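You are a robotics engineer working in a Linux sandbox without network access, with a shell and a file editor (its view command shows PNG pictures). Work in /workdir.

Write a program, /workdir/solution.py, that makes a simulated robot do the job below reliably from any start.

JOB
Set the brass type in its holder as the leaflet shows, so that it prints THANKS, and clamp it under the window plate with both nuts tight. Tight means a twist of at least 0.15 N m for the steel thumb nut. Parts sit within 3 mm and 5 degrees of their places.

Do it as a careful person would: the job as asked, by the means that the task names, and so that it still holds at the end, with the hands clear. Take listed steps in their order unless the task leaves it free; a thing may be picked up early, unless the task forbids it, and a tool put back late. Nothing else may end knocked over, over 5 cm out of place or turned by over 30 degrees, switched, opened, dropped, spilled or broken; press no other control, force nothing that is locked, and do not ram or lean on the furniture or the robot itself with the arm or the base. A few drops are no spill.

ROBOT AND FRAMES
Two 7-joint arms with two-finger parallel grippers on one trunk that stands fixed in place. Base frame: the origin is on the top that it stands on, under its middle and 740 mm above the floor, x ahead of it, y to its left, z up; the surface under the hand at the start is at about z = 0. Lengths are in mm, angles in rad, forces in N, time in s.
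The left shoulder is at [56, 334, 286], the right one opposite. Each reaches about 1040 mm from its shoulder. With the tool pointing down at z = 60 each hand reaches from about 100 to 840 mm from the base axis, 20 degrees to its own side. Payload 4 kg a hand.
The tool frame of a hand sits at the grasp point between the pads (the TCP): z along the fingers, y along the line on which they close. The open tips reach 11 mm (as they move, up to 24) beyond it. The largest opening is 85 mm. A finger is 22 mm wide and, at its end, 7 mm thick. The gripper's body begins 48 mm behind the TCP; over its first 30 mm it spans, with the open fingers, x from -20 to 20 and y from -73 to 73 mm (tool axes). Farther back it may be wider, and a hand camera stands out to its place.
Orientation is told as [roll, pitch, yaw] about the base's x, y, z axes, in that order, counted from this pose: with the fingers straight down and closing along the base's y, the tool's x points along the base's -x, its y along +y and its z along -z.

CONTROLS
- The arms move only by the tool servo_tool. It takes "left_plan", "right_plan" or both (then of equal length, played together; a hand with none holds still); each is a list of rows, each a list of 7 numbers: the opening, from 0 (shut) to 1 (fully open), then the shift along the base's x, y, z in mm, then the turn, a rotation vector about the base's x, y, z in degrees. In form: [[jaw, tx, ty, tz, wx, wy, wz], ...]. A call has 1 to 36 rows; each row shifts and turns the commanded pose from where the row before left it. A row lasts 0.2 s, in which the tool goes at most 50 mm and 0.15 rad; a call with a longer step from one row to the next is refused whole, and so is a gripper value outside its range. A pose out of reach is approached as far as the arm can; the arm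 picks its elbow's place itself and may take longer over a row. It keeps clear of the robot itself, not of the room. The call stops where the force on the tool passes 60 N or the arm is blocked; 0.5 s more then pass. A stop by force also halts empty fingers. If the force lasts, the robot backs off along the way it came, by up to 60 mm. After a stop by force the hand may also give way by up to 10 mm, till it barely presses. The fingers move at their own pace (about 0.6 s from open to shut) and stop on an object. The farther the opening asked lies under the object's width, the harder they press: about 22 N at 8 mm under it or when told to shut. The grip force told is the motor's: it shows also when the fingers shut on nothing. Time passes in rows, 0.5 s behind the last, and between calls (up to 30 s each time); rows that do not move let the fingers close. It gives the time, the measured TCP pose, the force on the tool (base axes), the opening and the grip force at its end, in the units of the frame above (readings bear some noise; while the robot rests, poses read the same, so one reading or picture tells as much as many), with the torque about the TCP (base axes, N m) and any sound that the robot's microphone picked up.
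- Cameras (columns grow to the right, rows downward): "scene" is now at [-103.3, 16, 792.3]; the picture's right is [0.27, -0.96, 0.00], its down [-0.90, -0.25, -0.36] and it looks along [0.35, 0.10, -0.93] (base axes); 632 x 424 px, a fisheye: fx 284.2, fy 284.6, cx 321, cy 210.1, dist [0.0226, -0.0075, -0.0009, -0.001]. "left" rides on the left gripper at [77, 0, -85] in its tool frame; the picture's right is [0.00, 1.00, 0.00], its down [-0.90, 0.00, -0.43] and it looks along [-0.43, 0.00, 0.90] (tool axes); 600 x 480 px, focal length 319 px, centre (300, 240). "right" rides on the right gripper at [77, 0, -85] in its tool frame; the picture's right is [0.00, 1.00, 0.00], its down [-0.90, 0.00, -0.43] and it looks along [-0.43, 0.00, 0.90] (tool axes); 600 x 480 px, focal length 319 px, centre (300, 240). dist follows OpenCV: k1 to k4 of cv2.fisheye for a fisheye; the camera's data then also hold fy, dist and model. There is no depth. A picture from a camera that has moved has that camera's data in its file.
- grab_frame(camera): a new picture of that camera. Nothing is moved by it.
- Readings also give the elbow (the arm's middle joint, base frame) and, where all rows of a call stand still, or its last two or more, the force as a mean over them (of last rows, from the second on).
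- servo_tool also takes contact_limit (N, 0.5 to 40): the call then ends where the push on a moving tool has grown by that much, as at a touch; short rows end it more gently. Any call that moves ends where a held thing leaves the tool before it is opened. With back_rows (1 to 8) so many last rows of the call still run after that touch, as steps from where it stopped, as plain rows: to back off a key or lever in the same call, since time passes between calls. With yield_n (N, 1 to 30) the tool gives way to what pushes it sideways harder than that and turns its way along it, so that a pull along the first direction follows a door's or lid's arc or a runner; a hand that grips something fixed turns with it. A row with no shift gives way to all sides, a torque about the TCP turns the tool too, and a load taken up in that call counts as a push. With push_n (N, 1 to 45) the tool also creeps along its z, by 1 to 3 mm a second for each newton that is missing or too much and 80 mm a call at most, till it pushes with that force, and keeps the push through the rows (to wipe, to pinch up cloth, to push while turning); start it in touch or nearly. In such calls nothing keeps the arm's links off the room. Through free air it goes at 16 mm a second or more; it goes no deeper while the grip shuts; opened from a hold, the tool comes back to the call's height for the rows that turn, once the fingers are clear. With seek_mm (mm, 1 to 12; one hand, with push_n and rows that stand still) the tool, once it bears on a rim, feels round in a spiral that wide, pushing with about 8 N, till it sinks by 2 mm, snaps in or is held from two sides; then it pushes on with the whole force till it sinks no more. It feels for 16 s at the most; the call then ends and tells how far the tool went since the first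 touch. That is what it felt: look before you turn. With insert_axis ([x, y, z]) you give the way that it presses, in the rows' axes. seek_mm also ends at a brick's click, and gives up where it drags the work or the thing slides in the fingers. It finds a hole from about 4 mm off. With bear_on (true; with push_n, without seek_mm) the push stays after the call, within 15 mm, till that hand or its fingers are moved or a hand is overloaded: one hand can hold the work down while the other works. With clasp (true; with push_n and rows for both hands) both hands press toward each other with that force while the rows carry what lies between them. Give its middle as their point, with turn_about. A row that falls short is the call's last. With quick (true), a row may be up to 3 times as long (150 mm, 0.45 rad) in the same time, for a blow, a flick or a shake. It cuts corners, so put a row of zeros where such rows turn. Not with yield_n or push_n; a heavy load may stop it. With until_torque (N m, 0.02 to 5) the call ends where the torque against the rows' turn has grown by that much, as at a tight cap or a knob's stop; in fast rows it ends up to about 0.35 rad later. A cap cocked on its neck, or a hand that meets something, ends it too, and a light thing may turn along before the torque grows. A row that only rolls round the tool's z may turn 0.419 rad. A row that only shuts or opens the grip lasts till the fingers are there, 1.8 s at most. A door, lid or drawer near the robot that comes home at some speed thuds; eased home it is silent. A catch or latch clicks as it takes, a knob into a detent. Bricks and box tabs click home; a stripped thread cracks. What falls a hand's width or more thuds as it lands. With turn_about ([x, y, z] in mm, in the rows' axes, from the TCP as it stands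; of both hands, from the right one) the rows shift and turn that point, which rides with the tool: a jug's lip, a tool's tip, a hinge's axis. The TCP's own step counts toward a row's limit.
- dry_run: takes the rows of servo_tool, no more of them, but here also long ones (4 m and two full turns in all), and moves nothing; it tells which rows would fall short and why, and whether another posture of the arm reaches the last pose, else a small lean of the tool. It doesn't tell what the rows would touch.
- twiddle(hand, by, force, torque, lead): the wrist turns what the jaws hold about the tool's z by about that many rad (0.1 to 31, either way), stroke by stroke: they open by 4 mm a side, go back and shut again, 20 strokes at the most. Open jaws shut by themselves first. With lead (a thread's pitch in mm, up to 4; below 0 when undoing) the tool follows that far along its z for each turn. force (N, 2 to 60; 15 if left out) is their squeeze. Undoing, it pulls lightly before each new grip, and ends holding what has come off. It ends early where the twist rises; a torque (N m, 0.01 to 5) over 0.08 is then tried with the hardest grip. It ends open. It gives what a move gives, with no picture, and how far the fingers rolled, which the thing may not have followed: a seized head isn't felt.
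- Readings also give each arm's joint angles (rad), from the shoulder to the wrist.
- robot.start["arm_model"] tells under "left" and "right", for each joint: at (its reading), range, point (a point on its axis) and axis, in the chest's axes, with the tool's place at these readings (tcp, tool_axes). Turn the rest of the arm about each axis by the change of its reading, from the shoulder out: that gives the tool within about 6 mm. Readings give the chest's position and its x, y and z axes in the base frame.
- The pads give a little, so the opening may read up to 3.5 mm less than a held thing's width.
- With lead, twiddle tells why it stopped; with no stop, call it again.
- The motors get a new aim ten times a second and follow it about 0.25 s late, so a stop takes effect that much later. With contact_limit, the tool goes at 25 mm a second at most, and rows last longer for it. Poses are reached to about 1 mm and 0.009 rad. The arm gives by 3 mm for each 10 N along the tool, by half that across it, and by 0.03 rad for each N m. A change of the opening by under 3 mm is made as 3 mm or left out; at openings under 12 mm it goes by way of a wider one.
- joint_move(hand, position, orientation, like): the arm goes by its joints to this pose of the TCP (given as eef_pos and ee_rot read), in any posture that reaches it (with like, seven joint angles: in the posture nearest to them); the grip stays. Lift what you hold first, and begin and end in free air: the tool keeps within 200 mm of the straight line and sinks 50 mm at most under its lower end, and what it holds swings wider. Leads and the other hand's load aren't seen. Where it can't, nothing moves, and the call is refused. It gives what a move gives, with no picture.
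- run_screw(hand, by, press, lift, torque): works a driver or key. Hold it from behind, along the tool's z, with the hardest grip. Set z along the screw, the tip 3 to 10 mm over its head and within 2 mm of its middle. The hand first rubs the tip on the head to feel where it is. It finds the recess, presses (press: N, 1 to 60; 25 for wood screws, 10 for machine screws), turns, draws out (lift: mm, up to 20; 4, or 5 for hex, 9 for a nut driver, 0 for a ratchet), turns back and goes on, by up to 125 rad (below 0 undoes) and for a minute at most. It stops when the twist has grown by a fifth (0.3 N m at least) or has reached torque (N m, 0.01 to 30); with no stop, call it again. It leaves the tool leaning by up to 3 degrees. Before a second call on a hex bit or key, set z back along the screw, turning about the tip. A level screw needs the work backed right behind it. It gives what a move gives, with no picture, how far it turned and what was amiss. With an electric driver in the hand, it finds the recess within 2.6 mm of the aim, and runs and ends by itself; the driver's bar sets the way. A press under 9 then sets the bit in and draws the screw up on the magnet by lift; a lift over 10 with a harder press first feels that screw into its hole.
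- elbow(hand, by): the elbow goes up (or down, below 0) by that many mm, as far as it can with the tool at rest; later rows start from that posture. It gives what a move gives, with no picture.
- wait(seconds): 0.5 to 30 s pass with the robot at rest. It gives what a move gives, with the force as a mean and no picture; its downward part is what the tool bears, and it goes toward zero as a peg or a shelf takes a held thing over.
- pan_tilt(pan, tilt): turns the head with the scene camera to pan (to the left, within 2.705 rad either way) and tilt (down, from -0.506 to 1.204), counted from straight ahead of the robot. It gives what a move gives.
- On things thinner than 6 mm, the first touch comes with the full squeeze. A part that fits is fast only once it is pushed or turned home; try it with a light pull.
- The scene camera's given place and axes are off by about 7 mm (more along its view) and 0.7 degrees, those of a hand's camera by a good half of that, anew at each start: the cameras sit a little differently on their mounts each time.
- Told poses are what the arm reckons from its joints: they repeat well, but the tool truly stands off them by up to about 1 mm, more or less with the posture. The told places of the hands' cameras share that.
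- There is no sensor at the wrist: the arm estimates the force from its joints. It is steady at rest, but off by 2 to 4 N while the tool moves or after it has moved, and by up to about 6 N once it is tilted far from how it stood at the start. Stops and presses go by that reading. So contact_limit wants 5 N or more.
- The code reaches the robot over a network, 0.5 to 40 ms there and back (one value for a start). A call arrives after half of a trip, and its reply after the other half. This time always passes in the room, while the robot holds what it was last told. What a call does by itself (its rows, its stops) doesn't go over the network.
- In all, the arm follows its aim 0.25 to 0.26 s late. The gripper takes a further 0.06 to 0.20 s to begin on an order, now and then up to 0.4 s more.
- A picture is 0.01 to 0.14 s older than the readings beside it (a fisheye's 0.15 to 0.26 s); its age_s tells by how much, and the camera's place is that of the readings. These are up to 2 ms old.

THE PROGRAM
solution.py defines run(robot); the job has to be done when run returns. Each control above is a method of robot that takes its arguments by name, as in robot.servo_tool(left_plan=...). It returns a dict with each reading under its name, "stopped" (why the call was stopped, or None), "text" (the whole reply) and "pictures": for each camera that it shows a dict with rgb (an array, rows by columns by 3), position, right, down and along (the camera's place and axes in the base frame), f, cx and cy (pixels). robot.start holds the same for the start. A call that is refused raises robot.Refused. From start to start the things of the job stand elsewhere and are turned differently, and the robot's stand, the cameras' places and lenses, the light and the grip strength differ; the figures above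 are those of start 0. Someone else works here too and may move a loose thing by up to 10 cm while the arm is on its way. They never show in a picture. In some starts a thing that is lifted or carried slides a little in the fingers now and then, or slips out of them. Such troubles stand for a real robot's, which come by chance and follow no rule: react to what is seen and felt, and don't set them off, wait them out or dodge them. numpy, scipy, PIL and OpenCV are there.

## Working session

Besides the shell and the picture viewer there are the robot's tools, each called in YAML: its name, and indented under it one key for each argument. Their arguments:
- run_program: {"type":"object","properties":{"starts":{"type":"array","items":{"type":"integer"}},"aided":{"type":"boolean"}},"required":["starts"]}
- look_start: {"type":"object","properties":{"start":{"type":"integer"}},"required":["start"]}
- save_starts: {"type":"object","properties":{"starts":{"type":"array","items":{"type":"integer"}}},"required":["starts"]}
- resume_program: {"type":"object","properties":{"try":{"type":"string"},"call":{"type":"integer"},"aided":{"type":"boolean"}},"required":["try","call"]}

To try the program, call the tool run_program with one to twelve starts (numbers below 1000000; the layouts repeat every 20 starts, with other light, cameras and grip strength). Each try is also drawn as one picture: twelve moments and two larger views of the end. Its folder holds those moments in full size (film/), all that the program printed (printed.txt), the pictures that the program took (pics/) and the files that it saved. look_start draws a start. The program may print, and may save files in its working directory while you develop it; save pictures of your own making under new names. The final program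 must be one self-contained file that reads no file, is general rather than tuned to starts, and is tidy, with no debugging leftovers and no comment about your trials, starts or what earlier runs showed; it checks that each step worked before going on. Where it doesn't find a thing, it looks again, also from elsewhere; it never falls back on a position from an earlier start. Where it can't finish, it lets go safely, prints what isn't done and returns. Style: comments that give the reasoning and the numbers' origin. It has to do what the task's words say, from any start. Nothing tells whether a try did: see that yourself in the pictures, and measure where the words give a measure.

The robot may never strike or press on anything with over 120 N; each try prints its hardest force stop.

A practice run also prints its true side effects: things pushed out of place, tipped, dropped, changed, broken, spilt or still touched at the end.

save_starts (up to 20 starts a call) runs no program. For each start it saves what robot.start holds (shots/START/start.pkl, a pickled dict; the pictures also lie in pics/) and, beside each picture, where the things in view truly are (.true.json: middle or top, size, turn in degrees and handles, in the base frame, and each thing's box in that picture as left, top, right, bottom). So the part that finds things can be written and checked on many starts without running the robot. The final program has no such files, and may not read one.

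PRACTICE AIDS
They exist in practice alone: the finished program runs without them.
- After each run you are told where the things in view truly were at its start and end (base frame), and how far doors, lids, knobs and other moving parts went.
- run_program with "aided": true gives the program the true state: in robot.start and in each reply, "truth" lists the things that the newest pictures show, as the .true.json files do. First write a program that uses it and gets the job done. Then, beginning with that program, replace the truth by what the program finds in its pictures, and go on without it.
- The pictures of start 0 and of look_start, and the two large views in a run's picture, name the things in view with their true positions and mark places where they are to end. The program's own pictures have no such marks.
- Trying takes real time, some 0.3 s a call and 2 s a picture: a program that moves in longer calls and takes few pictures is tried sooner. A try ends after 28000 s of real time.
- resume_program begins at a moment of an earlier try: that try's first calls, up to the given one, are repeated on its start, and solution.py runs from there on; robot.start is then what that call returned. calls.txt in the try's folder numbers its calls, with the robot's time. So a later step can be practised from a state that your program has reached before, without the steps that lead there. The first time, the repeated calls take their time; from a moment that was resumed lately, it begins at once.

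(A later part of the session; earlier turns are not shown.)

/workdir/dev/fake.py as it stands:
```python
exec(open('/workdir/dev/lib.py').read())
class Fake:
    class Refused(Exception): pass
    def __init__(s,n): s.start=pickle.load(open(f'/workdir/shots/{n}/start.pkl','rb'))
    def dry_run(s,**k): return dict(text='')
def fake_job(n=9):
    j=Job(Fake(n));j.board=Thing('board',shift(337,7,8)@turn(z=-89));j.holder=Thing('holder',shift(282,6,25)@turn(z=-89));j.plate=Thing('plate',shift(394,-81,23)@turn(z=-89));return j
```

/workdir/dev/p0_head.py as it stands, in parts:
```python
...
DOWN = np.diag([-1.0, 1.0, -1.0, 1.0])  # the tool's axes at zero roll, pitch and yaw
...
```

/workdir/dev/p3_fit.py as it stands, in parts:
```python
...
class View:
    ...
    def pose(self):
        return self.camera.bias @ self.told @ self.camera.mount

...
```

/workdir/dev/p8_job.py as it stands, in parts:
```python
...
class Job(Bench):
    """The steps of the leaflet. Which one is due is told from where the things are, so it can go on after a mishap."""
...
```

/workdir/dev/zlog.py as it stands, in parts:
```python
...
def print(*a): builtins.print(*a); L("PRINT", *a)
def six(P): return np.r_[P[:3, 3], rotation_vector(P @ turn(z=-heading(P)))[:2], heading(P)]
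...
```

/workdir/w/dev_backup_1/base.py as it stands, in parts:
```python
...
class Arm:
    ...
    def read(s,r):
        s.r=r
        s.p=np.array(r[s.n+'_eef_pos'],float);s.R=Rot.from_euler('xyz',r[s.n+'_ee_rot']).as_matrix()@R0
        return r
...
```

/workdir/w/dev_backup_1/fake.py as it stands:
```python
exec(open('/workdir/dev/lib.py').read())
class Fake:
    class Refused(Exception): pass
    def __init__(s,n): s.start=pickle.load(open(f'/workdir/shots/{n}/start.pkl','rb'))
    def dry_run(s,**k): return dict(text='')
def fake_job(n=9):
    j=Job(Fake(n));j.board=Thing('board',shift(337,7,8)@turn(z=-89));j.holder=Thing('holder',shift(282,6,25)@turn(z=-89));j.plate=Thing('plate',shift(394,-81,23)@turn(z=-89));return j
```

run_program:
  starts: [10,11,12,13,14,15,16,17,18,19]
  aided: true

```text
start 10: the program ran to its end; ended at 4 s after 1 calls; force stops 0; side effects: none; picture: runs/025_start10/film.png
truly, at the start (base frame, mm): type holder middle [237.0, 42.0, 24.0], turned -91.0 degrees; brass letter t type middle [437.0, 171.0, 20.0], turned -162.0 degrees; brass letter h type middle [169.0, 164.0, 20.0], turned -26.0 degrees; brass letter a type middle [365.0, 283.0, 20.0], turned -82.0 degrees; brass letter n type middle [320.0, 248.0, 20.0], turned -92.0 degrees; brass letter k type middle [336.0, 168.0, 20.0], turned -60.0 degrees; brass letter s type middle [240.0, 297.0, 20.0], turned 67.0 degrees; window plate middle [345.0, -49.0, 21.0], turned -91.0 degrees; steel thumb nut middle [159.0, 33.0, 13.0], turned -89.0 degrees; steel thumb nut middle [255.0, -116.0, 13.0], turned -63.0 degrees; stamp leaflet middle [568.0, 71.0, 133.0], turned -90.0 degrees; type project board middle [292.0, 41.0, 9.0], turned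 -91.0 degrees; brass letter y type middle [384.0, 225.0, 20.0], turned -90.0 degrees; floral paper pad middle [569.0, 570.0, 14.0], turned -97.0 degrees; script paper pad middle [574.0, 575.0, 5.0], turned -86.0 degrees; brass letter l type middle [189.0, 234.0, 20.0], turned -87.0 degrees
truly, at the end (base frame, mm): type holder middle [237.0, 42.0, 24.0], turned -91.0 degrees; brass letter t type middle [437.0, 171.0, 20.0], turned -162.0 degrees; brass letter h type middle [169.0, 164.0, 20.0], turned -26.0 degrees; brass letter a type middle [365.0, 283.0, 20.0], turned -82.0 degrees; brass letter n type middle [320.0, 248.0, 20.0], turned -92.0 degrees; brass letter k type middle [336.0, 168.0, 20.0], turned -60.0 degrees; brass letter s type middle [240.0, 297.0, 20.0], turned 67.0 degrees; window plate middle [345.0, -49.0, 21.0], turned -91.0 degrees; steel thumb nut middle [159.0, 33.0, 13.0], turned -89.0 degrees; steel thumb nut middle [255.0, -116.0, 13.0], turned -63.0 degrees; floral paper pad middle [569.0, 570.0, 14.0], turned -97.0 degrees; script paper pad middle [574.0, 575.0, 5.0], turned -86.0 degrees
While trying to look round: the left hand has no clear way.
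While trying to look round: the left hand has no clear way.
While trying to look round: the left hand has no clear way.
While trying to look round: the left hand has no clear way.
While trying to look round: the left hand has no clear way.
While trying to look round: the left hand has no clear way.
While trying to look round: the left hand has no clear way.
While trying to look round: the left hand has no clear way.
While withdrawing: the left hand has no clear way.
Not done: set the T, set the H, set the A, set the N, set the K, set the S, lay the plate on, put the first nut on, put the second nut on, tighten the first nut, tighten the second nut

start 11: the program ran to its end; ended at 1847 s after 839 calls; force stops 0; side effects: none; picture: runs/025_start11/film.png
truly, at the start (base frame, mm): type holder middle [226.0, -34.0, 24.0], turned -90.0 degrees; brass letter t type middle [338.0, 39.0, 20.0], turned 158.0 degrees; brass letter h type middle [171.0, 285.0, 20.0], turned 33.0 degrees; brass letter a type middle [240.0, 234.0, 20.0], turned -179.0 degrees; brass letter n type middle [420.0, 95.0, 20.0], turned 110.0 degrees; brass letter k type middle [453.0, -51.0, 10.0], turned 169.0 degrees; brass letter s type middle [354.0, 208.0, 20.0], turned 54.0 degrees; window plate middle [337.0, -123.0, 21.0], turned -90.0 degrees; steel thumb nut middle [86.0, -133.0, 5.0], turned 117.0 degrees; steel thumb nut middle [279.0, 25.0, 13.0], turned -2.0 degrees; stamp leaflet middle [569.0, -34.0, 133.0], turned -90.0 degrees; type project board middle [281.0, -34.0, 9.0], turned -90.0 degrees; brass letter y type middle [369.0, 152.0, 20.0], turned -88.0 degrees; floral paper pad middle [569.0, 520.0, 14.0], turned -97.0 degrees; brass letter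 l type middle [174.0, 156.0, 20.0], turned -85.0 degrees; script paper pad middle [574.0, 525.0, 5.0], turned -86.0 degrees
truly, at the end (base frame, mm): type holder middle [225.0, -33.0, 24.0], turned -90.0 degrees; brass letter t type middle [225.0, -87.0, 30.0], turned -90.0 degrees; brass letter h type middle [225.0, -67.0, 30.0], turned 90.0 degrees; brass letter a type middle [225.0, -45.0, 30.0], turned -90.0 degrees; brass letter n type middle [225.0, -22.0, 30.0], turned 90.0 degrees; brass letter k type middle [225.0, -1.0, 30.0], turned -91.0 degrees; brass letter s type middle [225.0, 20.0, 30.0], turned 90.0 degrees; window plate middle [225.0, -33.0, 28.0], turned -89.0 degrees; steel thumb nut middle [226.0, -134.0, 35.0], turned 6.0 degrees; steel thumb nut middle [224.0, 68.0, 35.0], turned 53.0 degrees
Done: THANKS is set and clamped.

start 12: the program ran to its end; ended at 238 s after 156 calls; force stops 0; side effects: none; picture: runs/025_start12/film.png
truly, at the start (base frame, mm): type holder middle [234.0, -65.0, 24.0], turned -90.0 degrees; brass letter t type middle [410.0, -70.0, 20.0], turned -114.0 degrees; brass letter h type middle [20.0, 205.0, 12.0], turned 132.0 degrees; brass letter a type middle [317.0, 224.0, 20.0], turned -62.0 degrees; brass letter n type middle [388.0, 56.0, 20.0], turned 147.0 degrees; brass letter k type middle [392.0, -2.0, 20.0], turned 89.0 degrees; brass letter s type middle [244.0, 144.0, 20.0], turned 140.0 degrees; window plate middle [344.0, -155.0, 21.0], turned -90.0 degrees; steel thumb nut middle [172.0, -198.0, 13.0], turned -46.0 degrees; steel thumb nut middle [432.0, -202.0, 13.0], turned -137.0 degrees; stamp leaflet middle [564.0, -65.0, 133.0], turned -90.0 degrees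; brass letter y type middle [379.0, 120.0, 20.0], turned -89.0 degrees; type project board middle [289.0, -65.0, 9.0], turned -90.0 degrees; brass letter l type middle [184.0, 126.0, 20.0], turned -86.0 degrees
truly, at the end (base frame, mm): type holder middle [234.0, -65.0, 24.0], turned -90.0 degrees; brass letter t type middle [410.0, -70.0, 20.0], turned -114.0 degrees; brass letter h type middle [20.0, 205.0, 12.0], turned 132.0 degrees; brass letter a type middle [317.0, 224.0, 20.0], turned -62.0 degrees; brass letter n type middle [388.0, 56.0, 20.0], turned 147.0 degrees; brass letter k type middle [392.0, -2.0, 20.0], turned 89.0 degrees; brass letter s type middle [244.0, 144.0, 20.0], turned 140.0 degrees; window plate middle [344.0, -155.0, 21.0], turned -90.0 degrees; steel thumb nut middle [172.0, -198.0, 13.0], turned -46.0 degrees; steel thumb nut middle [432.0, -202.0, 13.0], turned -137.0 degrees; brass letter l type middle [184.0, 126.0, 20.0], turned -86.0 degrees; brass letter y type middle [379.0, 120.0, 20.0], turned -89.0 degrees; type project board middle [289.0, -65.0, 9.0], turned -90.0 degrees
While trying to look round: the left hand has no clear way.
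While trying to look round: the left hand has no clear way.
While trying to look round: the left hand has no clear way.
While trying to look round: the left hand has no clear way.
While trying to look round: the left hand has no clear way.
While trying to look round: the left hand has no clear way.
While trying to look round: the left hand has no clear way.
While trying to look round: the left hand has no clear way.
While withdrawing: the left hand has no clear way.
Not done: set the T, set the H, set the A, set the N, set the K, set the S, lay the plate on, put the first nut on, put the second nut on, tighten the first nut, tighten the second nut

start 13: the program ran to its end; ended at 1336 s after 610 calls; force stops 0; side effects: none; picture: runs/025_start13/film.png
truly, at the start (base frame, mm): type holder middle [288.0, -58.0, 24.0], turned -89.0 degrees; brass letter t type middle [346.0, 38.0, 20.0], turned 93.0 degrees; brass letter h type middle [217.0, 244.0, 20.0], turned 103.0 degrees; brass letter a type middle [328.0, 267.0, 20.0], turned 107.0 degrees; brass letter n type middle [344.0, -60.0, 20.0], turned 167.0 degrees; brass letter k type middle [386.0, 152.0, 20.0], turned 179.0 degrees; brass letter s type middle [396.0, 240.0, 20.0], turned -78.0 degrees; window plate middle [400.0, -145.0, 21.0], turned -89.0 degrees; steel thumb nut middle [190.0, -169.0, 10.0], turned 40.0 degrees; steel thumb nut middle [342.0, -229.0, 13.0], turned -13.0 degrees; stamp leaflet middle [614.0, -15.0, 133.0], turned -90.0 degrees; brass letter y type middle [428.0, 130.0, 20.0], turned -88.0 degrees; type project board middle [343.0, -57.0, 9.0], turned -89.0 degrees; brass letter l type middle [233.0, 132.0, 20.0], turned -84.0 degrees
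truly, at the end (base frame, mm): type holder middle [288.0, -58.0, 24.0], turned -89.0 degrees; brass letter t type middle [290.0, -111.0, 30.0], turned -89.0 degrees; brass letter h type middle [289.0, -91.0, 30.0], turned 92.0 degrees; brass letter a type middle [289.0, -69.0, 30.0], turned -88.0 degrees; brass letter n type middle [288.0, -46.0, 30.0], turned 91.0 degrees; brass letter k type middle [288.0, -25.0, 30.0], turned -89.0 degrees; brass letter s type middle [287.0, -4.0, 30.0], turned -89.0 degrees; window plate middle [288.0, -57.0, 28.0], turned -89.0 degrees; steel thumb nut middle [286.0, 43.0, 35.0], turned 153.0 degrees
While trying to set the T: the fingers have not got the T.
While trying to put the second nut on: there is no clear way to put the nut down.
While trying to put the second nut on: there is no clear way to put the nut down.
Done: THANKS is set and clamped.

start 14: the program ran to its end; ended at 1908 s after 867 calls; force stops 0; side effects: none; picture: runs/025_start14/film.png
truly, at the start (base frame, mm): type holder middle [279.0, -1.0, 24.0], turned -77.0 degrees; brass letter t type middle [473.0, 46.0, 20.0], turned 127.0 degrees; brass letter h type middle [166.0, 252.0, 11.0], turned 178.0 degrees; brass letter a type middle [410.0, 252.0, 20.0], turned -48.0 degrees; brass letter n type middle [488.0, 138.0, 20.0], turned 161.0 degrees; brass letter k type middle [480.0, -29.0, 20.0], turned -107.0 degrees; brass letter s type middle [479.0, 214.0, 20.0], turned -51.0 degrees; window plate middle [394.0, -105.0, 21.0], turned -90.0 degrees; steel thumb nut middle [261.0, -269.0, 13.0], turned -61.0 degrees; steel thumb nut middle [483.0, -128.0, 13.0], turned 99.0 degrees; stamp leaflet middle [614.0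, -15.0, 133.0], turned -90.0 degrees; type project board middle [339.0, -15.0, 9.0], turned -90.0 degrees; brass letter y type middle [429.0, 170.0, 20.0], turned -89.0 degrees; brass letter l type middle [234.0, 176.0, 20.0], turned -86.0 degrees
truly, at the end (base frame, mm): type holder middle [279.0, 0.0, 24.0], turned -78.0 degrees; brass letter t type middle [291.0, -53.0, 30.0], turned -78.0 degrees; brass letter h type middle [286.0, -32.0, 30.0], turned 103.0 degrees; brass letter a type middle [281.0, -11.0, 30.0], turned -77.0 degrees; brass letter n type middle [276.0, 11.0, 30.0], turned 103.0 degrees; brass letter k type middle [271.0, 32.0, 30.0], turned -78.0 degrees; brass letter s type middle [267.0, 52.0, 30.0], turned -77.0 degrees; window plate middle [279.0, -1.0, 28.0], turned -77.0 degrees; steel thumb nut middle [300.0, -99.0, 35.0], turned -147.0 degrees; steel thumb nut middle [257.0, 98.0, 35.0], turned 63.0 degrees
While trying to set the H: there is no clear way to put the type down.
While trying to set the H: the fingers have not got the type.
While trying to set the H: the fingers have not got the type.
While trying to set the H: the fingers have not got the type.
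While trying to set the H: the fingers have not got the type.
Done: THANKS is set and clamped.

start 15: the program ran to its end; ended at 1100 s after 481 calls; force stops 0; side effects: none; picture: runs/025_start15/film.png
truly, at the start (base frame, mm): type holder middle [234.0, -15.0, 24.0], turned -90.0 degrees; brass letter t type middle [424.0, -42.0, 20.0], turned -61.0 degrees; brass letter h type middle [95.0, -24.0, 12.0], turned 164.0 degrees; brass letter a type middle [319.0, 279.0, 20.0], turned -40.0 degrees; brass letter n type middle [294.0, 71.0, 20.0], turned -129.0 degrees; brass letter k type middle [397.0, 39.0, 20.0], turned 86.0 degrees; brass letter s type middle [260.0, 262.0, 20.0], turned -69.0 degrees; window plate middle [344.0, -105.0, 21.0], turned -90.0 degrees; steel thumb nut middle [81.0, -91.0, 5.0], turned 54.0 degrees; steel thumb nut middle [280.0, -202.0, 13.0], turned -70.0 degrees; stamp leaflet middle [571.0, -24.0, 133.0], turned -90.0 degrees; brass letter y type middle [379.0, 170.0, 20.0], turned -89.0 degrees; type project board middle [289.0, -15.0, 9.0], turned -90.0 degrees; floral paper pad middle [569.0, 520.0, 14.0], turned -97.0 degrees; script paper pad middle [574.0, 525.0, 5.0], turned -86.0 degrees; brass letter l type middle [184.0, 176.0, 20.0], turned -86.0 degrees
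truly, at the end (base frame, mm): type holder middle [233.0, -15.0, 24.0], turned -90.0 degrees; brass letter t type middle [234.0, -68.0, 30.0], turned -90.0 degrees; brass letter h type middle [233.0, -48.0, 30.0], turned -90.0 degrees; brass letter a type middle [234.0, -25.0, 30.0], turned -90.0 degrees; brass letter n type middle [233.0, -3.0, 30.0], turned -90.0 degrees; brass letter k type middle [233.0, 19.0, 30.0], turned -90.0 degrees; brass letter s type middle [234.0, 39.0, 30.0], turned -90.0 degrees; window plate middle [233.0, -15.0, 28.0], turned -90.0 degrees; steel thumb nut middle [234.0, 86.0, 35.0], turned -53.0 degrees; steel thumb nut middle [233.0, -116.0, 35.0], turned -69.0 degrees
While trying to put the first nut on: the nut has slipped out of the fingers.
Done: THANKS is set and clamped.

start 16: the program ran to its end; ended at 1648 s after 777 calls; force stops 0; side effects: none; picture: runs/025_start16/film.png
truly, at the start (base frame, mm): type holder middle [234.0, -65.0, 24.0], turned -90.0 degrees; brass letter t type middle [365.0, 28.0, 20.0], turned -13.0 degrees; brass letter h type middle [58.0, 103.0, 12.0], turned 30.0 degrees; brass letter a type middle [288.0, 171.0, 20.0], turned -25.0 degrees; brass letter n type middle [433.0, 83.0, 20.0], turned -140.0 degrees; brass letter k type middle [432.0, 14.0, 20.0], turned -121.0 degrees; brass letter s type middle [227.0, 205.0, 20.0], turned -167.0 degrees; window plate middle [344.0, -155.0, 21.0], turned -90.0 degrees; steel thumb nut middle [135.0, -159.0, 11.0], turned 99.0 degrees; steel thumb nut middle [259.0, -265.0, 13.0], turned -90.0 degrees; brass letter y type middle [379.0, 120.0, 20.0], turned -89.0 degrees; stamp leaflet middle [564.0, -65.0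, 133.0], turned -90.0 degrees; floral paper pad middle [569.0, 470.0, 14.0], turned -97.0 degrees; script paper pad middle [574.0, 475.0, 5.0], turned -86.0 degrees; type project board middle [289.0, -65.0, 9.0], turned -90.0 degrees; brass letter l type middle [184.0, 126.0, 20.0], turned -86.0 degrees
truly, at the end (base frame, mm): type holder middle [233.0, -65.0, 24.0], turned -90.0 degrees; brass letter t type middle [233.0, -118.0, 30.0], turned -90.0 degrees; brass letter h type middle [234.0, -97.0, 30.0], turned 90.0 degrees; brass letter a type middle [233.0, -75.0, 30.0], turned -90.0 degrees; brass letter n type middle [233.0, -53.0, 30.0], turned -90.0 degrees; brass letter k type middle [233.0, -31.0, 30.0], turned -90.0 degrees; brass letter s type middle [234.0, -11.0, 30.0], turned -90.0 degrees; window plate middle [233.0, -64.0, 28.0], turned -90.0 degrees; steel thumb nut middle [233.0, -166.0, 35.0], turned 142.0 degrees; steel thumb nut middle [234.0, 36.0, 35.0], turned 160.0 degrees
While trying to set the H: there is no clear way to put the H down.
While trying to set the H: there is no clear way to put the H down.
While trying to set the H: there is no clear way to put the H down.
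While trying to put the first nut on: there is no clear way to put the nut down.
While trying to put the first nut on: there is no clear way to put the nut down.
Done: THANKS is set and clamped.

start 17: the program ran to its end; ended at 980 s after 440 calls; force stops 0; side effects: none; picture: runs/025_start17/film.png
truly, at the start (base frame, mm): type holder middle [284.0, -115.0, 24.0], turned -90.0 degrees; brass letter t type middle [414.0, -41.0, 20.0], turned -137.0 degrees; brass letter h type middle [140.0, 41.0, 12.0], turned -102.0 degrees; brass letter a type middle [351.0, 189.0, 20.0], turned 154.0 degrees; brass letter n type middle [480.0, 86.0, 20.0], turned 2.0 degrees; brass letter k type middle [352.0, -8.0, 20.0], turned 117.0 degrees; brass letter s type middle [425.0, 130.0, 20.0], turned 159.0 degrees; window plate middle [394.0, -205.0, 21.0], turned -90.0 degrees; steel thumb nut middle [143.0, -50.0, 5.0], turned -85.0 degrees; steel thumb nut middle [337.0, -270.0, 13.0], turned 93.0 degrees; stamp leaflet middle [614.0, -102.0, 133.0], turned -91.0 degrees; brass letter y type middle [429.0, 70.0, 20.0], turned -89.0 degrees; floral paper pad middle [619.0, 420.0, 14.0], turned -97.0 degrees; script paper pad middle [624.0, 425.0, 5.0], turned -86.0 degrees; type project board middle [339.0, -115.0, 9.0], turned -90.0 degrees; brass letter l type middle [234.0, 76.0, 20.0], turned -86.0 degrees
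truly, at the end (base frame, mm): type holder middle [284.0, -115.0, 24.0], turned -90.0 degrees; brass letter t type middle [284.0, -168.0, 30.0], turned -90.0 degrees; brass letter h type middle [284.0, -147.0, 30.0], turned -90.0 degrees; brass letter a type middle [284.0, -125.0, 30.0], turned -90.0 degrees; brass letter n type middle [284.0, -102.0, 30.0], turned 90.0 degrees; brass letter k type middle [284.0, -81.0, 30.0], turned -90.0 degrees; brass letter s type middle [284.0, -61.0, 30.0], turned 90.0 degrees; window plate middle [284.0, -115.0, 28.0], turned -90.0 degrees; steel thumb nut middle [284.0, -14.0, 35.0], turned 171.0 degrees; steel thumb nut middle [284.0, -216.0, 35.0], turned -10.0 degrees
Done: THANKS is set and clamped.

start 18: the program ran to its end; ended at 2729 s after 1365 calls; force stops 0; side effects: none; picture: runs/025_start18/film.png
truly, at the start (base frame, mm): type holder middle [234.0, -55.0, 24.0], turned -89.0 degrees; brass letter t type middle [430.0, -150.0, 20.0], turned 72.0 degrees; brass letter h type middle [173.0, 292.0, 20.0], turned -166.0 degrees; brass letter a type middle [353.0, 190.0, 20.0], turned 172.0 degrees; brass letter n type middle [433.0, 109.0, 20.0], turned 145.0 degrees; brass letter k type middle [350.0, 29.0, 20.0], turned -130.0 degrees; brass letter s type middle [284.0, 225.0, 20.0], turned -166.0 degrees; window plate middle [346.0, -143.0, 21.0], turned -89.0 degrees; steel thumb nut middle [68.0, -237.0, 5.0], turned -85.0 degrees; steel thumb nut middle [274.0, -224.0, 13.0], turned -83.0 degrees; stamp leaflet middle [564.0, -65.0, 133.0], turned -90.0 degrees; floral paper pad middle [569.0, 470.0, 14.0], turned -97.0 degrees; script paper pad middle [574.0, 475.0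, 5.0], turned -86.0 degrees; type project board middle [289.0, -54.0, 9.0], turned -89.0 degrees; brass letter y type middle [375.0, 133.0, 20.0], turned -88.0 degrees; brass letter l type middle [180.0, 135.0, 20.0], turned -84.0 degrees
truly, at the end (base frame, mm): 
While trying to put the first nut on: the nut has slipped out of the fingers.
While trying to put the second nut on: there is no clear way to put the nut down.
While trying to put the second nut on: there is no clear way to put the nut down.
While trying to put the second nut on: there is no clear way to put the nut down.
While trying to look round: the nut has slipped out of the fingers.
While trying to tighten the second nut: the nut is not on its stud.
While trying to tighten the second nut: the nut is not on its stud.
While trying to tighten the second nut: the nut is not on its stud.
While trying to put the second nut on: the fingers have not got the nut.
While trying to tighten the second nut: the nut is not on its stud.
While trying to put the second nut on: the fingers have not got the nut.
While trying to tighten the second nut: the nut is not on its stud.
While trying to tighten the second nut: the nut is not on its stud.
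While trying to tighten the second nut: the nut is not on its stud.
While trying to put the second nut on: the fingers have not got the nut.
While trying to tighten the second nut: the nut is not on its stud.
Not done: tighten the second nut

start 19: the program ran to its end; ended at 1350 s after 721 calls; force stops 0; side effects: none; picture: runs/025_start19/film.png
truly, at the start (base frame, mm): type holder middle [234.0, -115.0, 24.0], turned -90.0 degrees; brass letter t type middle [411.0, -120.0, 20.0], turned 105.0 degrees; brass letter h type middle [95.0, -39.0, 12.0], turned -24.0 degrees; brass letter a type middle [369.0, 139.0, 20.0], turned 34.0 degrees; brass letter n type middle [314.0, 92.0, 20.0], turned -91.0 degrees; brass letter k type middle [326.0, -42.0, 20.0], turned -113.0 degrees; brass letter s type middle [293.0, 205.0, 20.0], turned -58.0 degrees; window plate middle [344.0, -205.0, 21.0], turned -90.0 degrees; steel thumb nut middle [76.0, -246.0, 5.0], turned 144.0 degrees; steel thumb nut middle [398.0, -292.0, 13.0], turned 92.0 degrees; brass letter y type middle [379.0, 70.0, 20.0], turned -89.0 degrees; stamp leaflet middle [555.0, -127.0, 133.0], turned -89.0 degrees; brass letter l type middle [184.0, 76.0, 20.0], turned -86.0 degrees; lace bobbin middle [594.0, -675.0, 45.0], turned 90.0 degrees; type project board middle [289.0, -115.0, 9.0], turned -90.0 degrees; floral paper pad middle [569.0, 420.0, 14.0], turned -97.0 degrees
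truly, at the end (base frame, mm): type holder middle [234.0, -115.0, 24.0], turned -90.0 degrees; brass letter t type middle [234.0, -168.0, 30.0], turned -90.0 degrees; brass letter h type middle [234.0, -147.0, 30.0], turned -90.0 degrees; brass letter a type middle [234.0, -125.0, 30.0], turned -90.0 degrees; brass letter n type middle [234.0, -103.0, 30.0], turned -90.0 degrees; brass letter k type middle [234.0, -82.0, 30.0], turned -90.0 degrees; brass letter s type middle [234.0, -61.0, 30.0], turned -90.0 degrees; window plate middle [234.0, -115.0, 28.0], turned -90.0 degrees; steel thumb nut middle [75.0, -246.0, 5.0], turned 151.0 degrees; steel thumb nut middle [398.0, -292.0, 13.0], turned 92.0 degrees
While trying to set the K: the fingers have not got the K.
While trying to put the first nut on: there is no clear way to put the nut down.
While trying to put the first nut on: there is no clear way to put the nut down.
While trying to put the first nut on: there is no clear way to put the nut down.
While trying to put the first nut on: there is no clear way to put the nut down.
While trying to put the first nut on: there is no clear way to put the nut down.
While trying to put the first nut on: there is no clear way to put the nut down.
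While trying to put the first nut on: there is no clear way to put the nut down.
While trying to put the first nut on: there is no clear way to put the nut down.
Not done: put the first nut on, put the second nut on, tighten the first nut, tighten the second nut
```

```bash
cd /workdir; head -8 runs/025_start10/log.txt | cut -c1-200; python3 - <<'EOF'
exec(open('/workdir/dev/fake.py').read())
for s in range(20):
    j=Job(Fake(s));print(s,[ (six(h.pose@DOWN)[[0,1,2,5]],np.degrees(h.angles).round()) for h in j.hands])
EOF
tail -60 runs/025_start12/log.txt | cut -c1-200 | head -40
```

```text
[   0      0     0] > recover None False
[   0      0     0]  > get_clear
[   0      0     0]  > take_stock None False
[   0      0     0]   > survey ((260,150,280,0),(260,230,300,90),(260,30,300,90),(270,100,280,180))
[   1      4     2] PRINT While trying to look round: the left hand has no clear way.
[   1      4     2] > recover None False
[   1      4     2]  > get_clear
[   1      4     2]  > take_stock None False
0 [(array([455.8 , 295.9 , 249.6 ,   0.11]), array([-43.,  36., -78.,  98.,  36.,  76., 138.])), (array([ 446.5 , -110.5 ,  300.5 ,    0.23]), array([  6.,  23., -35.,  83.,  13.,  78., 138.]))]
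1 [(array([430.2, 424.8, 341.4,   0. ]), array([  11.,   10.,   31.,   90.,   -5.,   81., -159.])), (array([455.1 , -68.5 , 265.9 ,  -0.17]), array([ 19.,  26., -22.,  83.,  10.,  73., 138.]))]
2 [(array([402.3 , 223.  , 357.7 ,   0.11]), array([132., -23.,  90.,  92.,  23.,  88., 137.])), (array([ 444.1, -119.4,  281.9,    0. ]), array([  4.,  23., -36.,  87.,  14.,  74., 138.]))]
3 [(array([441.7 , 318.3 , 305.1 ,   0.11]), array([-50.,  30., -80.,  93.,  30.,  82., 147.])), (array([456.7, -53.4, 255.7,   0. ]), array([ 21.,  28., -21.,  82.,  10.,  72., 136.]))]
4 [(array([402.7 , 222.4 , 328.4 ,   0.06]), array([-40.,  33., -92.,  93.,  33.,  88., 126.])), (array([ 437.5, -140.7,  316.4,    0. ]), array([ -1.,  20., -38.,  85.,  12.,  79., 142.]))]
5 [(array([434.4, 150.1, 303.4,   0. ]), array([ -2.,  19., -38.,  88.,  12.,  77., 142.])), (array([ 436.2, -146.2,  279.6,    0. ]), array([ -0.,  21., -36.,  91.,  12.,  73., 142.]))]
6 [(array([437.5, 140.7, 351.2,   0. ]), array([  6.,  17., -29.,  80.,   8.,  85., 145.])), (array([ 467.2, -278.9,  251.8,    0. ]), array([-39.,  39., -79.,  96.,  39.,  79., 135.]))]
7 [(array([440.3 , 446.6 , 300.7 ,  -0.11]), array([  34.,   23.,   73.,   94.,  -22.,   79., -138.])), (array([375.4,  27. , 322.6,   0. ]), array([ 52.,  23.,   6.,  75.,  -2.,  83., 134.]))]
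8 [(array([482.1 , 250.7 , 330.6 ,   0.11]), array([-23.,  23., -50.,  81.,  18.,  83., 153.])), (array([364.7, -93.4, 350.3,   0. ]), array([ 25.,  11., -15.,  87.,   3.,  83., 139.]))]
9 [(array([451.9, 301.7, 263.5,   0. ]), array([-45.,  36., -81.,  97.,  36.,  79., 138.])), (array([535.9, -89.2, 252.2,   0. ]), array([ 13.,  35., -25.,  71.,  14.,  77., 143.]))]
10 [(array([357.3, 547.7, 344.6,   0. ]), array([ -16.,    8.,   24.,   92.,   -3.,   81., -140.])), (array([375.5,  15.6, 346.9,  -0. ]), array([ 47.,  21.,   0.,  72.,  -0.,  86., 133.]))]
11 [(array([442.9 , 315.5 , 348.7 ,  -0.17]), array([-50.,  32., -88.,  87.,  32.,  92., 144.])), (array([374.9, -28.8, 341.6,   0. ]), array([ 42.,  17.,  -2.,  80.,   1.,  83., 136.]))]
12 [(array([429.6 , 162.7 , 314.6 ,  -0.11]), array([  2.,  16., -29.,  88.,   8.,  78., 148.])), (array([ 440.4, -132.6,  318.6,    0. ]), array([ -0.,  21., -40.,  84.,  14.,  80., 140.]))]
13 [(array([415.7 , 197.  , 356.6 ,   0.11]), array([ -8.,  12., -36.,  86.,   7.,  84., 152.])), (array([ 443.1, -122. ,  334.1,    0. ]), array([  9.,  20., -28.,  80.,   9.,  83., 143.]))]
14 [(array([396.8 , 232.4 , 353.7 ,   0.11]), array([-41.,  35., -99.,  91.,  35.,  95., 123.])), (array([ 445.  , -115.4 ,  257.1 ,    0.11]), array([  6.,  24., -34.,  90.,  14.,  70., 138.]))]
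15 [(array([484. , 247.6, 257. ,   0. ]), array([-23.,  27., -50.,  91.,  22.,  72., 149.])), (array([ 435.7 , -148.2 ,  267.6 ,   -0.06]), array([ -0.,  21., -36.,  93.,  13.,  71., 142.]))]
16 [(array([494.7, 224. , 249.2,   0. ]), array([-13.,  27., -40.,  89.,  18.,  70., 150.])), (array([ 431.  , -159.5 ,  342.3 ,    0.11]), array([ -8.,  18., -45.,  84.,  13.,  83., 143.]))]
17 [(array([489.3 , 234.9 , 247.7 ,  -0.11]), array([-14.,  26., -40.,  91.,  17.,  69., 151.])), (array([ 483.7, -247.8,  283.4,    0. ]), array([-30.,  33., -69.,  87.,  31.,  81., 140.]))]
18 [(array([517.9 , 375.9 , 254.7 ,   0.11]), array([  35.,   35.,   68.,   89.,  -33.,   79., -144.])), (array([454.3 , -68.8 , 255.3 ,   0.06]), array([ 19.,  27., -23.,  84.,  10.,  72., 138.]))]
19 [(array([445.  , 115.7 , 308.9 ,   0.06]), array([  7.,  22., -32.,  83.,  12.,  79., 140.])), (array([ 481.8 , -364.7 ,  292.3 ,    0.11]), array([  41.,   27.,   70.,   91.,  -25.,   80., -149.]))]
[ 104    173   153]     recognise [98, 101, 104] L[184.06 126.21  19.62   0.05  -0.05 -85.7 ]
[ 104    173   153]    < examine L[184.06 126.21  19.     0.     0.   -85.7 ]
[ 104    173   153]    > examine type [240. 138.  18.]
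[ 113    182   164]     recognise [107, 110, 113] S[243.97 144.34  18.4    0.01  -0.05 140.01]
[ 113    182   164]    < examine S[243.97 144.34  19.     0.     0.   -39.99]
[ 113    182   164]    > examine type [ 32. 204.  18.]
[ 126    225   199]     recognise [116, 119, 126] H[ 21.54 205.12  13.06   0.01   0.   132.68]
[ 126    225   199]    < examine H[ 21.54 205.12  11.     0.     0.   -47.32]
[ 126    225   199]    > examine type [310. 220.  18.]
[ 156    225   230] PRINT While trying to look round: the left hand has no clear way.
[ 156    225   230] > recover None False
[ 156    225   230]  > get_clear
[ 156    225   230]  > take_stock None False
[ 156    225   230]   > survey ((260,150,280,0),(260,230,300,90),(260,30,300,90),(270,100,280,180))
[ 156    225   231] PRINT While trying to look round: the left hand has no clear way.
[ 156    225   231] > recover None True
[ 156    225   231]  > get_clear
[ 156    225   231]  > take_stock None True
[ 156    225   231]   > survey ((260,150,280,0),(260,230,300,90),(260,30,300,90),(270,100,280,180))
[ 156    225   231] PRINT While trying to look round: the left hand has no clear way.
[ 156    225   231] > recover None True
[ 156    225   231]  > get_clear
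[ 156    225   231]  > take_stock None True
[ 156    225   231]   > survey ((260,150,280,0),(260,230,300,90),(260,30,300,90),(270,100,280,180))
[ 156    225   232] PRINT While trying to look round: the left hand has no clear way.
[ 156    225   232] > recover None True
[ 156    225   232]  > get_clear
[ 156    225   232]  > take_stock None True
[ 156    225   232]   > survey ((260,150,280,0),(260,230,300,90),(260,30,300,90),(270,100,280,180))
[ 156    225   233] PRINT While trying to look round: the left hand has no clear way.
[ 156    225   233] > recover None True
[ 156    225   233]  > get_clear
[ 156    225   233]  > take_stock None True
[ 156    225   233]   > survey ((260,150,280,0),(260,230,300,90),(260,30,300,90),(270,100,280,180))
[ 156    225   234] PRINT While trying to look round: the left hand has no clear way.
[ 156    225   234] > recover None True
[ 156    225   234]  > get_clear
[ 156    225   234]  > take_stock None True
[ 156    225   234]   > survey ((260,150,280,0),(260,230,300,90),(260,30,300,90),(270,100,280,180))
[ 156    225   235] PRINT While trying to look round: the left hand has no clear way.
```

```bash
cd /workdir && grep -n -B16 -A22 "no clear way to put" runs/025_start19/log.txt | cut -c1-220 | head -70; grep -h REFUSED runs/025*/log.txt | cut -c19-250 | sed 's/^[] ]*//' | sort | uniq -c
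```

```text
310-[ 375    618   579]  > confirm plate[ 234.48 -114.72   29.99    0.      0.76  -89.72] <1>
311-[ 375    618   579]   fit plate[ 234.17 -114.73   30.02    0.02    0.71  -89.61] by [ 0.01 -0.31  0.03  0.04  0.02  0.11] met 0.81 views [375]
312-[ 375    618   579] > start_nut 1
313-[ 375    618   579]  > choose_grip nut[  76.69 -245.88    5.      0.      0.     -0.  ] <24> .
314-[ 375    618   579]  > lay_out nut[  76.69 -245.88    5.      0.      0.     -0.  ]
315-[ 375    618   579]   > choose_grip nut[  76.69 -245.88    5.      0.      0.     -0.  ] <1944> .
316-[ 377    618   582]   < choose_grip (right,grip[   8.09    8.09   21.34  -31.82   31.82 -135.  ]w22.0,34.00,[ 320. -200.   13.    0.    0.    0.])
317-[ 377    618   582]   > pick_up nut[  76.69 -245.88    5.      0.      0.     -0.  ] right grip[   8.09    8.09   21.34  -31.82   31.82 -135.  ]w22.0 34.00
318-[ 382    631   588]    > confirm nut[  76.69 -245.88    5.      0.      0.     -0.  ] <1>
319-[ 382    631   588]     fit nut[  76.51 -245.79    4.97    0.05   -0.05   -0.  ] by [-0.18  0.09 -0.03  0.05 -0.05 -0.  ] met 0.85 views [382]
320-[ 382    631   588]    > take nut[  76.51 -245.79    4.97    0.05   -0.05   -0.  ] grip[   8.09    8.09   21.34  -31.82   31.82 -135.  ]w22.0
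321-[ 383    632   589]     glide [  97.06 -225.24   44.02  -31.77   31.77 -135.  ] miss [ 0.28  0.01 -0.4  -0.45 -0.05 -0.05]  w34.4
322-[ 384    634   590]     glide [  84.57 -237.72   26.32  -31.77   31.77 -135.  ] miss [-0.04  0.14 -0.49  0.01  0.35  0.23]  w34.4
323-[ 386    636   592]   glide [  84.2  -237.2    71.6   -31.49   31.56 -135.3 ] miss [-0.09  0.92 -0.61 -0.04  0.06 -0.04]  w22.8
324-[ 386    636   592]   > put_down [ 320. -200.   13.    0.    0.    0.]
325-[ 386    636   593]   < put_down False
326:[ 386    636   593] PRINT While trying to put the first nut on: there is no clear way to put the nut down.
327-[ 386    636   593] > recover nut[  76.98 -245.74   50.46    0.09   -0.09    0.06] False
328-[ 386    636   593]  > get_clear
329-[ 387    637   594]   glide [  85.1  -237.6    92.1   -31.48   31.48 -135.24] miss [-0.31 -0.14 -0.11  0.04 -0.    0.04]  w22.8
330-[ 387    637   594]   > put_down [ 320. -200.   13.    0.    0.    0.]
331-[ 387    637   594]   < put_down False
332-[ 387    637   594]   > put_down [ 340. -200.   13.    0.    0.    0.]
333-[ 387    637   595]   < put_down False
334-[ 387    637   595]   > put_down [320. -60.  13.   0.   0.   0.]
335-[ 387    637   595]   < put_down False
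336-[ 387    637   595]   > put_down [320. -40.  13.   0.   0.   0.]
337-[ 387    637   596]   < put_down False
338-[ 387    637   596]   > let_down
339-[ 388    642   600]    glide [  84.9  -237.6    46.67  -31.45   31.51 -135.3 ] miss [ 0.45  0.14  1.06  0.   -0.11 -0.  ]  w22.8
340-[ 389    645   603]    glide [  84.9  -237.6    21.67  -31.45   31.51 -135.3 ] miss [-3.54  0.23 -3.3   0.   -0.   -0.  ] TOUCH w22.8
341-[ 389    645   603]    > release
342-[ 391    647   604]     glide [ 107.23 -215.61   58.49  -31.45   31.51 -135.3 ] miss [-0.28  0.39 -0.87  0.   -0.   -0.  ]  w34.8
343-[ 391    647   604]  > take_stock nut[  76.78 -246.03    4.86    0.09   -0.09   -0.  ] False
344-[ 391    647   604]   > find_stray nut[  76.78 -246.03    4.86    0.09   -0.09   -0.  ]
345-[ 391    647   604]    > examine nut [  76.78 -246.03   16.  ]
346-[ 400    670   623]     recognise [394, 400] nut[  76.55 -246.21    4.19    0.01   -0.     -0.  ]
347-[ 400    670   623]    < examine nut[  76.55 -246.21    5.      0.      0.     -0.  ]
348-[ 400    670   623] > start_nut 1
349-[ 400    670   623]  > choose_grip nut[  76.55 -246.21    5.      0.      0.     -0.  ] <24> .
350-[ 400    670   623]  > lay_out nut[  76.55 -246.21    5.      0.      0.     -0.  ]
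351-[ 400    670   623]   > choose_grip nut[  76.55 -246.21    5.      0.      0.     -0.  ] <1944> .
352-[ 402    670   627]   < choose_grip (right,grip[   8.09    8.09   21.34  -31.82   31.82 -135.  ]w22.0,34.00,[ 320. -200.   13.    0.    0.    0.])
353-[ 402    670   627]   > pick_up nut[  76.55 -246.21    5.      0.      0.     -0.  ] right grip[   8.09    8.09   21.34  -31.82   31.82 -135.  ]w22.0 34.00
354-[ 405    680   632]    > confirm nut[  76.55 -246.21    5.      0.      0.     -0.  ] <1>
355-[ 405    680   632]     fit nut[  76.51 -245.79    4.93    0.06   -0.06   -0.  ] by [-0.04  0.42 -0.07  0.06 -0.06  0.  ] met 0.83 views [405]
356-[ 405    680   632]    > take nut[  76.51 -245.79    4.93    0.06   -0.06   -0.  ] grip[   8.09    8.09   21.34  -31.82   31.82 -135.  ]w22.0
357-[ 406    681   632]     glide [  97.05 -225.25   43.99  -31.76   31.76 -135.  ] miss [-0.28  0.28 -0.17 -0.02  0.23  0.16]  w34.4
358-[ 407    682   633]     glide [  84.57 -237.73   26.28  -31.76   31.76 -135.  ] miss [ 0.71  0.14  0.26 -0.12  0.28  0.12]  w34.4
359-[ 409    685   636]   glide [  84.9  -237.7    70.6   -31.65   31.47 -135.07] miss [-0.29 -0.07  0.01  0.   -0.    0.  ]  w22.8
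360-[ 409    685   636]   > put_down [ 320. -200.   13.    0.    0.    0.]
361-[ 409    685   636]   < put_down False
362:[ 409    685   636] PRINT While trying to put the first nut on: there is no clear way to put the nut down.
363-[ 409    685   636] > recover nut[  76.46 -246.04   50.13    0.06   -0.06   -0.  ] True
364-[ 409    685   636]  > get_clear
365-[ 410    686   638]   glide [  84.7  -237.8    90.8   -31.65   31.47 -135.07] miss [-0.35  0.14 -0.36 -0.04  0.   -0.04]  w22.8
366-[ 410    686   638]   > put_down [ 320. -200.   13.    0.    0.    0.]
367-[ 410    686   638]   < put_down False
368-[ 410    686   638]   > put_down [ 340. -200.   13.    0.    0.    0.]
369-[ 410    686   639]   < put_down False
370-[ 410    686   639]   > put_down [320. -60.  13.   0.   0.   0.]
371-[ 410    686   639]   < put_down False
372-[ 410    686   639]   > put_down [320. -40.  13.   0.   0.   0.]
373-[ 410    686   640]   < put_down False
374-[ 410    686   640]   > let_down
375-[ 411    690   645]    glide [  84.8  -237.9    45.69  -31.68   31.44 -135.01] miss [-0.02 -0.07  0.28  0.04 -0.    0.04]  w22.8
376-[ 412    694   649]    glide [  84.8  -237.9    20.69  -31.68   31.44 -135.01] miss [-3.46 -0.27 -3.91  0.04 -0.    0.04] TOUCH w22.8
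377-[ 412    694   649]    > release
378-[ 414    696   650]     glide [ 106.99 -215.08   57.82  -31.65   31.47 -135.07] miss [-0.38  0.37  0.13  0.04  0.11  0.04]  w34.8
379-[ 414    696   650]  > take_stock nut[  76.56 -245.74    5.23    0.06   -0.06   -0.  ] True
      1 REFUSED joint_move it found no way there; nothing moved
```

```bash
cd /workdir; ls; ls dev; wc -l dev/p*.py; cat dev/p0_head.py dev/p2_kin.py
```

```text
__pycache__
build.sh
dev
pics
runs
shots
solution.py
start0
w
base.py
cases.py
collect.py
crop.py
ed.py
exp1.py
exp_base.py
fake.py
geo.py
lay.py
lib.py
m1.py
m2.py
m3.py
m4.py
m5.py
m6.py
m7.py
m8.py
m9.py
mont.py
p0_head.py
p1_parts.py
p2_kin.py
p3_fit.py
p4_find.py
p5_recognise.py
p6_hand.py
p7_bench.py
p8_job.py
t1.py
t2.py
t3.py
t4.py
t5.py
t6.py
t7.py
t8.py
t9.py
x_flip.py
x_jm.py
zlog.py
  124 dev/p0_head.py
  191 dev/p1_parts.py
   47 dev/p2_kin.py
  183 dev/p3_fit.py
  138 dev/p4_find.py
  132 dev/p5_recognise.py
  338 dev/p6_hand.py
  240 dev/p7_bench.py
  329 dev/p8_job.py
 1722 total
"""Sets the brass type for THANKS in its holder and clamps it under the window plate.

Lengths are in mm, angles in degrees unless a name says otherwise, and poses are 4 x 4 matrices in the base frame.
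"""
import collections
import functools
import itertools

import cv2
import numpy as np
from scipy.optimize import minimize
from scipy.spatial.transform import Rotation


class Trouble(Exception):
    """A step has not worked out; the job goes on from a fresh look. stray is a part whose place is now in doubt."""

    def __init__(self, what, stray=None):
        super().__init__(what)
        self.stray = stray


# ---------------------------------------------------------------- geometry

DOWN = np.diag([-1.0, 1.0, -1.0, 1.0])  # the tool's axes at zero roll, pitch and yaw


def shift(x=0.0, y=0.0, z=0.0):
    pose = np.eye(4)
    pose[:3, 3] = x, y, z
    return pose


def turn(x=0.0, y=0.0, z=0.0):
    """The pose that turns by this rotation vector."""
    pose = np.eye(4)
    pose[:3, :3] = cv2.Rodrigues(np.radians(np.array([x, y, z], float)))[0]
    return pose


def pose_of(position, axes):
    """The pose with these x, y and z axes, which may have been rounded."""
    left, _, right = np.linalg.svd(np.transpose(axes))
    pose = shift(*position)
    pose[:3, :3] = left @ right
    return pose


def inverse(pose):
    return np.linalg.inv(pose)


def carry(pose, points):
    return np.asarray(points, float) @ pose[:3, :3].T + pose[:3, 3]


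def rotation_vector(matrix):
    return np.degrees(Rotation.from_matrix(matrix[:3, :3]).as_rotvec())


def offset(origin, pose):
    """Shift and turn from one pose to another, in the first one's axes."""
    relative = inverse(origin) @ pose
    return np.r_[relative[:3, 3], rotation_vector(relative)]


def moved(pose, step):
    """The opposite of offset."""
    return pose @ shift(*step[:3]) @ turn(*step[3:])


def unit(vectors):
    return vectors / np.maximum(np.linalg.norm(vectors, axis=-1, keepdims=True), 1e-9)


def tilt(pose):
    """The angle between a pose's z and straight up."""
    return np.degrees(np.arccos(np.clip(pose[2, 2], -1, 1)))


def heading(pose):
    """The turn about the vertical that is left once the pose is stood upright the shortest way."""
    return np.degrees(np.arctan2(pose[1, 0] - pose[0, 1], pose[0, 0] + pose[1, 1]))


def levelled(pose, z):
    return shift(*pose[:2, 3], z) @ turn(z=heading(pose))


def gap(first, second):
    """The distance between two poses, seen from above."""
    return np.linalg.norm(first[:2, 3] - second[:2, 3])


def box(x, y, z):
    """A box as its lowest and its highest corner; a single number is a size about zero."""
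    return np.sort([np.array([-.5, .5]) * span if np.isscalar(span) else span for span in (x, y, z)], axis=1).T


def corners(extent):
    return np.array(list(itertools.product(*extent.T)))


def skin(extent, spacing):
    """Points all over the faces of a box."""
    axes = [np.linspace(low, high, int(np.ceil((high - low) / spacing)) + 1) for low, high in extent.T]
    grid = np.stack(np.meshgrid(*axes), -1).reshape(-1, 3)
    return grid[np.isclose(grid[:, None], extent).any((1, 2))]


def box_distance(extent, points):
    """How far points lie outside a box; below zero inside it."""
    beyond = np.maximum(extent[0] - points, points - extent[1])
    return np.linalg.norm(np.maximum(beyond, 0), axis=-1) + np.minimum(beyond.max(-1), 0)


def box_hides(extent, eye, points):
    """Which of the lines from the eye to these points pass through a box."""
    rays = points - eye
    reach = (extent[:, None] - eye) / np.where(abs(rays) < 1e-9, 1e-9, rays)
    enter, leave = reach.min(0).max(1), reach.max(0).min(1)
    return (enter < leave) & (enter < 1) & (leave > 0)


MAST = box((-60, 10), 60, (0, 800))  # which carries the head, as the hand cameras show it


class Arm:
    """An arm's kinematics, from the model in robot.start."""

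    def __init__(self, model, chest):
        self.zero = np.array(model["at"])
        self.limits = np.array(model["range"])
        self.points = carry(chest, model["point"])
        self.axes = unit(np.array(model["axis"]) @ chest[:3, :3].T)
        self.tool = chest @ pose_of(model["tcp"], model["tool_axes"])

    def forward(self, angles):
        """The tool's pose, and a point and an axis of each joint."""
        pose, points, axes = np.eye(4), [], []
        for point, axis, angle in zip(self.points, self.axes, np.degrees(angles - self.zero)):
            points.append(carry(pose, point))
            axes.append(pose[:3, :3] @ axis)
            pose = pose @ shift(*point) @ turn(*axis * angle) @ shift(*-point)
        return pose @ self.tool, np.array(points), np.array(axes)

    def spares_mast(self, angles):
        """Whether the links, about 55 mm in radius, pass the mast. From above they make a line to the wrist."""
        return box_distance(MAST, np.linspace(*self.forward(angles)[1][[1, 5]], 30)).min() > 62

    def posture(self, pose):
        """Joint angles that reach a pose with the elbow straight up (third joint at zero), or None."""
        angles = np.radians([0.0, 20, 0, 110, 0, 50, 0])  # bent, with the tool down: its joints sum to 180
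        for joint, column in ((0, 3), (6, 1)):  # first swing the arm towards the pose, then roll the tool
            tool, points, axes = self.forward(angles)
            have, want = (p[:2, column] - points[0, :2] * (column == 3) for p in (tool, pose))
            angles[joint] = np.sign(axes[joint, 2]) * np.arctan2(have[0] * want[1] - have[1] * want[0], have @ want)
        free = [0, 1, 3, 4, 5, 6]
        for _ in range(40):
            tool, points, axes = self.forward(angles)
            error = np.r_[(pose - tool)[:3, 3] / 300, np.radians(rotation_vector(pose @ inverse(tool)))]
            if np.linalg.norm(error) < 1e-3:
                angles = (angles + np.pi) % (2 * np.pi) - np.pi
                spare = np.minimum(angles - self.limits[:, 0], self.limits[:, 1] - angles)
                return angles if spare.min() > 0.06 and self.spares_mast(angles) else None
            jacobian = np.c_[np.cross(axes, tool[:3, 3] - points) / 300, axes][free].T
            step = np.linalg.solve(jacobian.T @ jacobian + 1e-3 * np.eye(6), jacobian.T @ error)
            angles[free] += step / max(1, abs(step).max() / 0.5)
        return None
```

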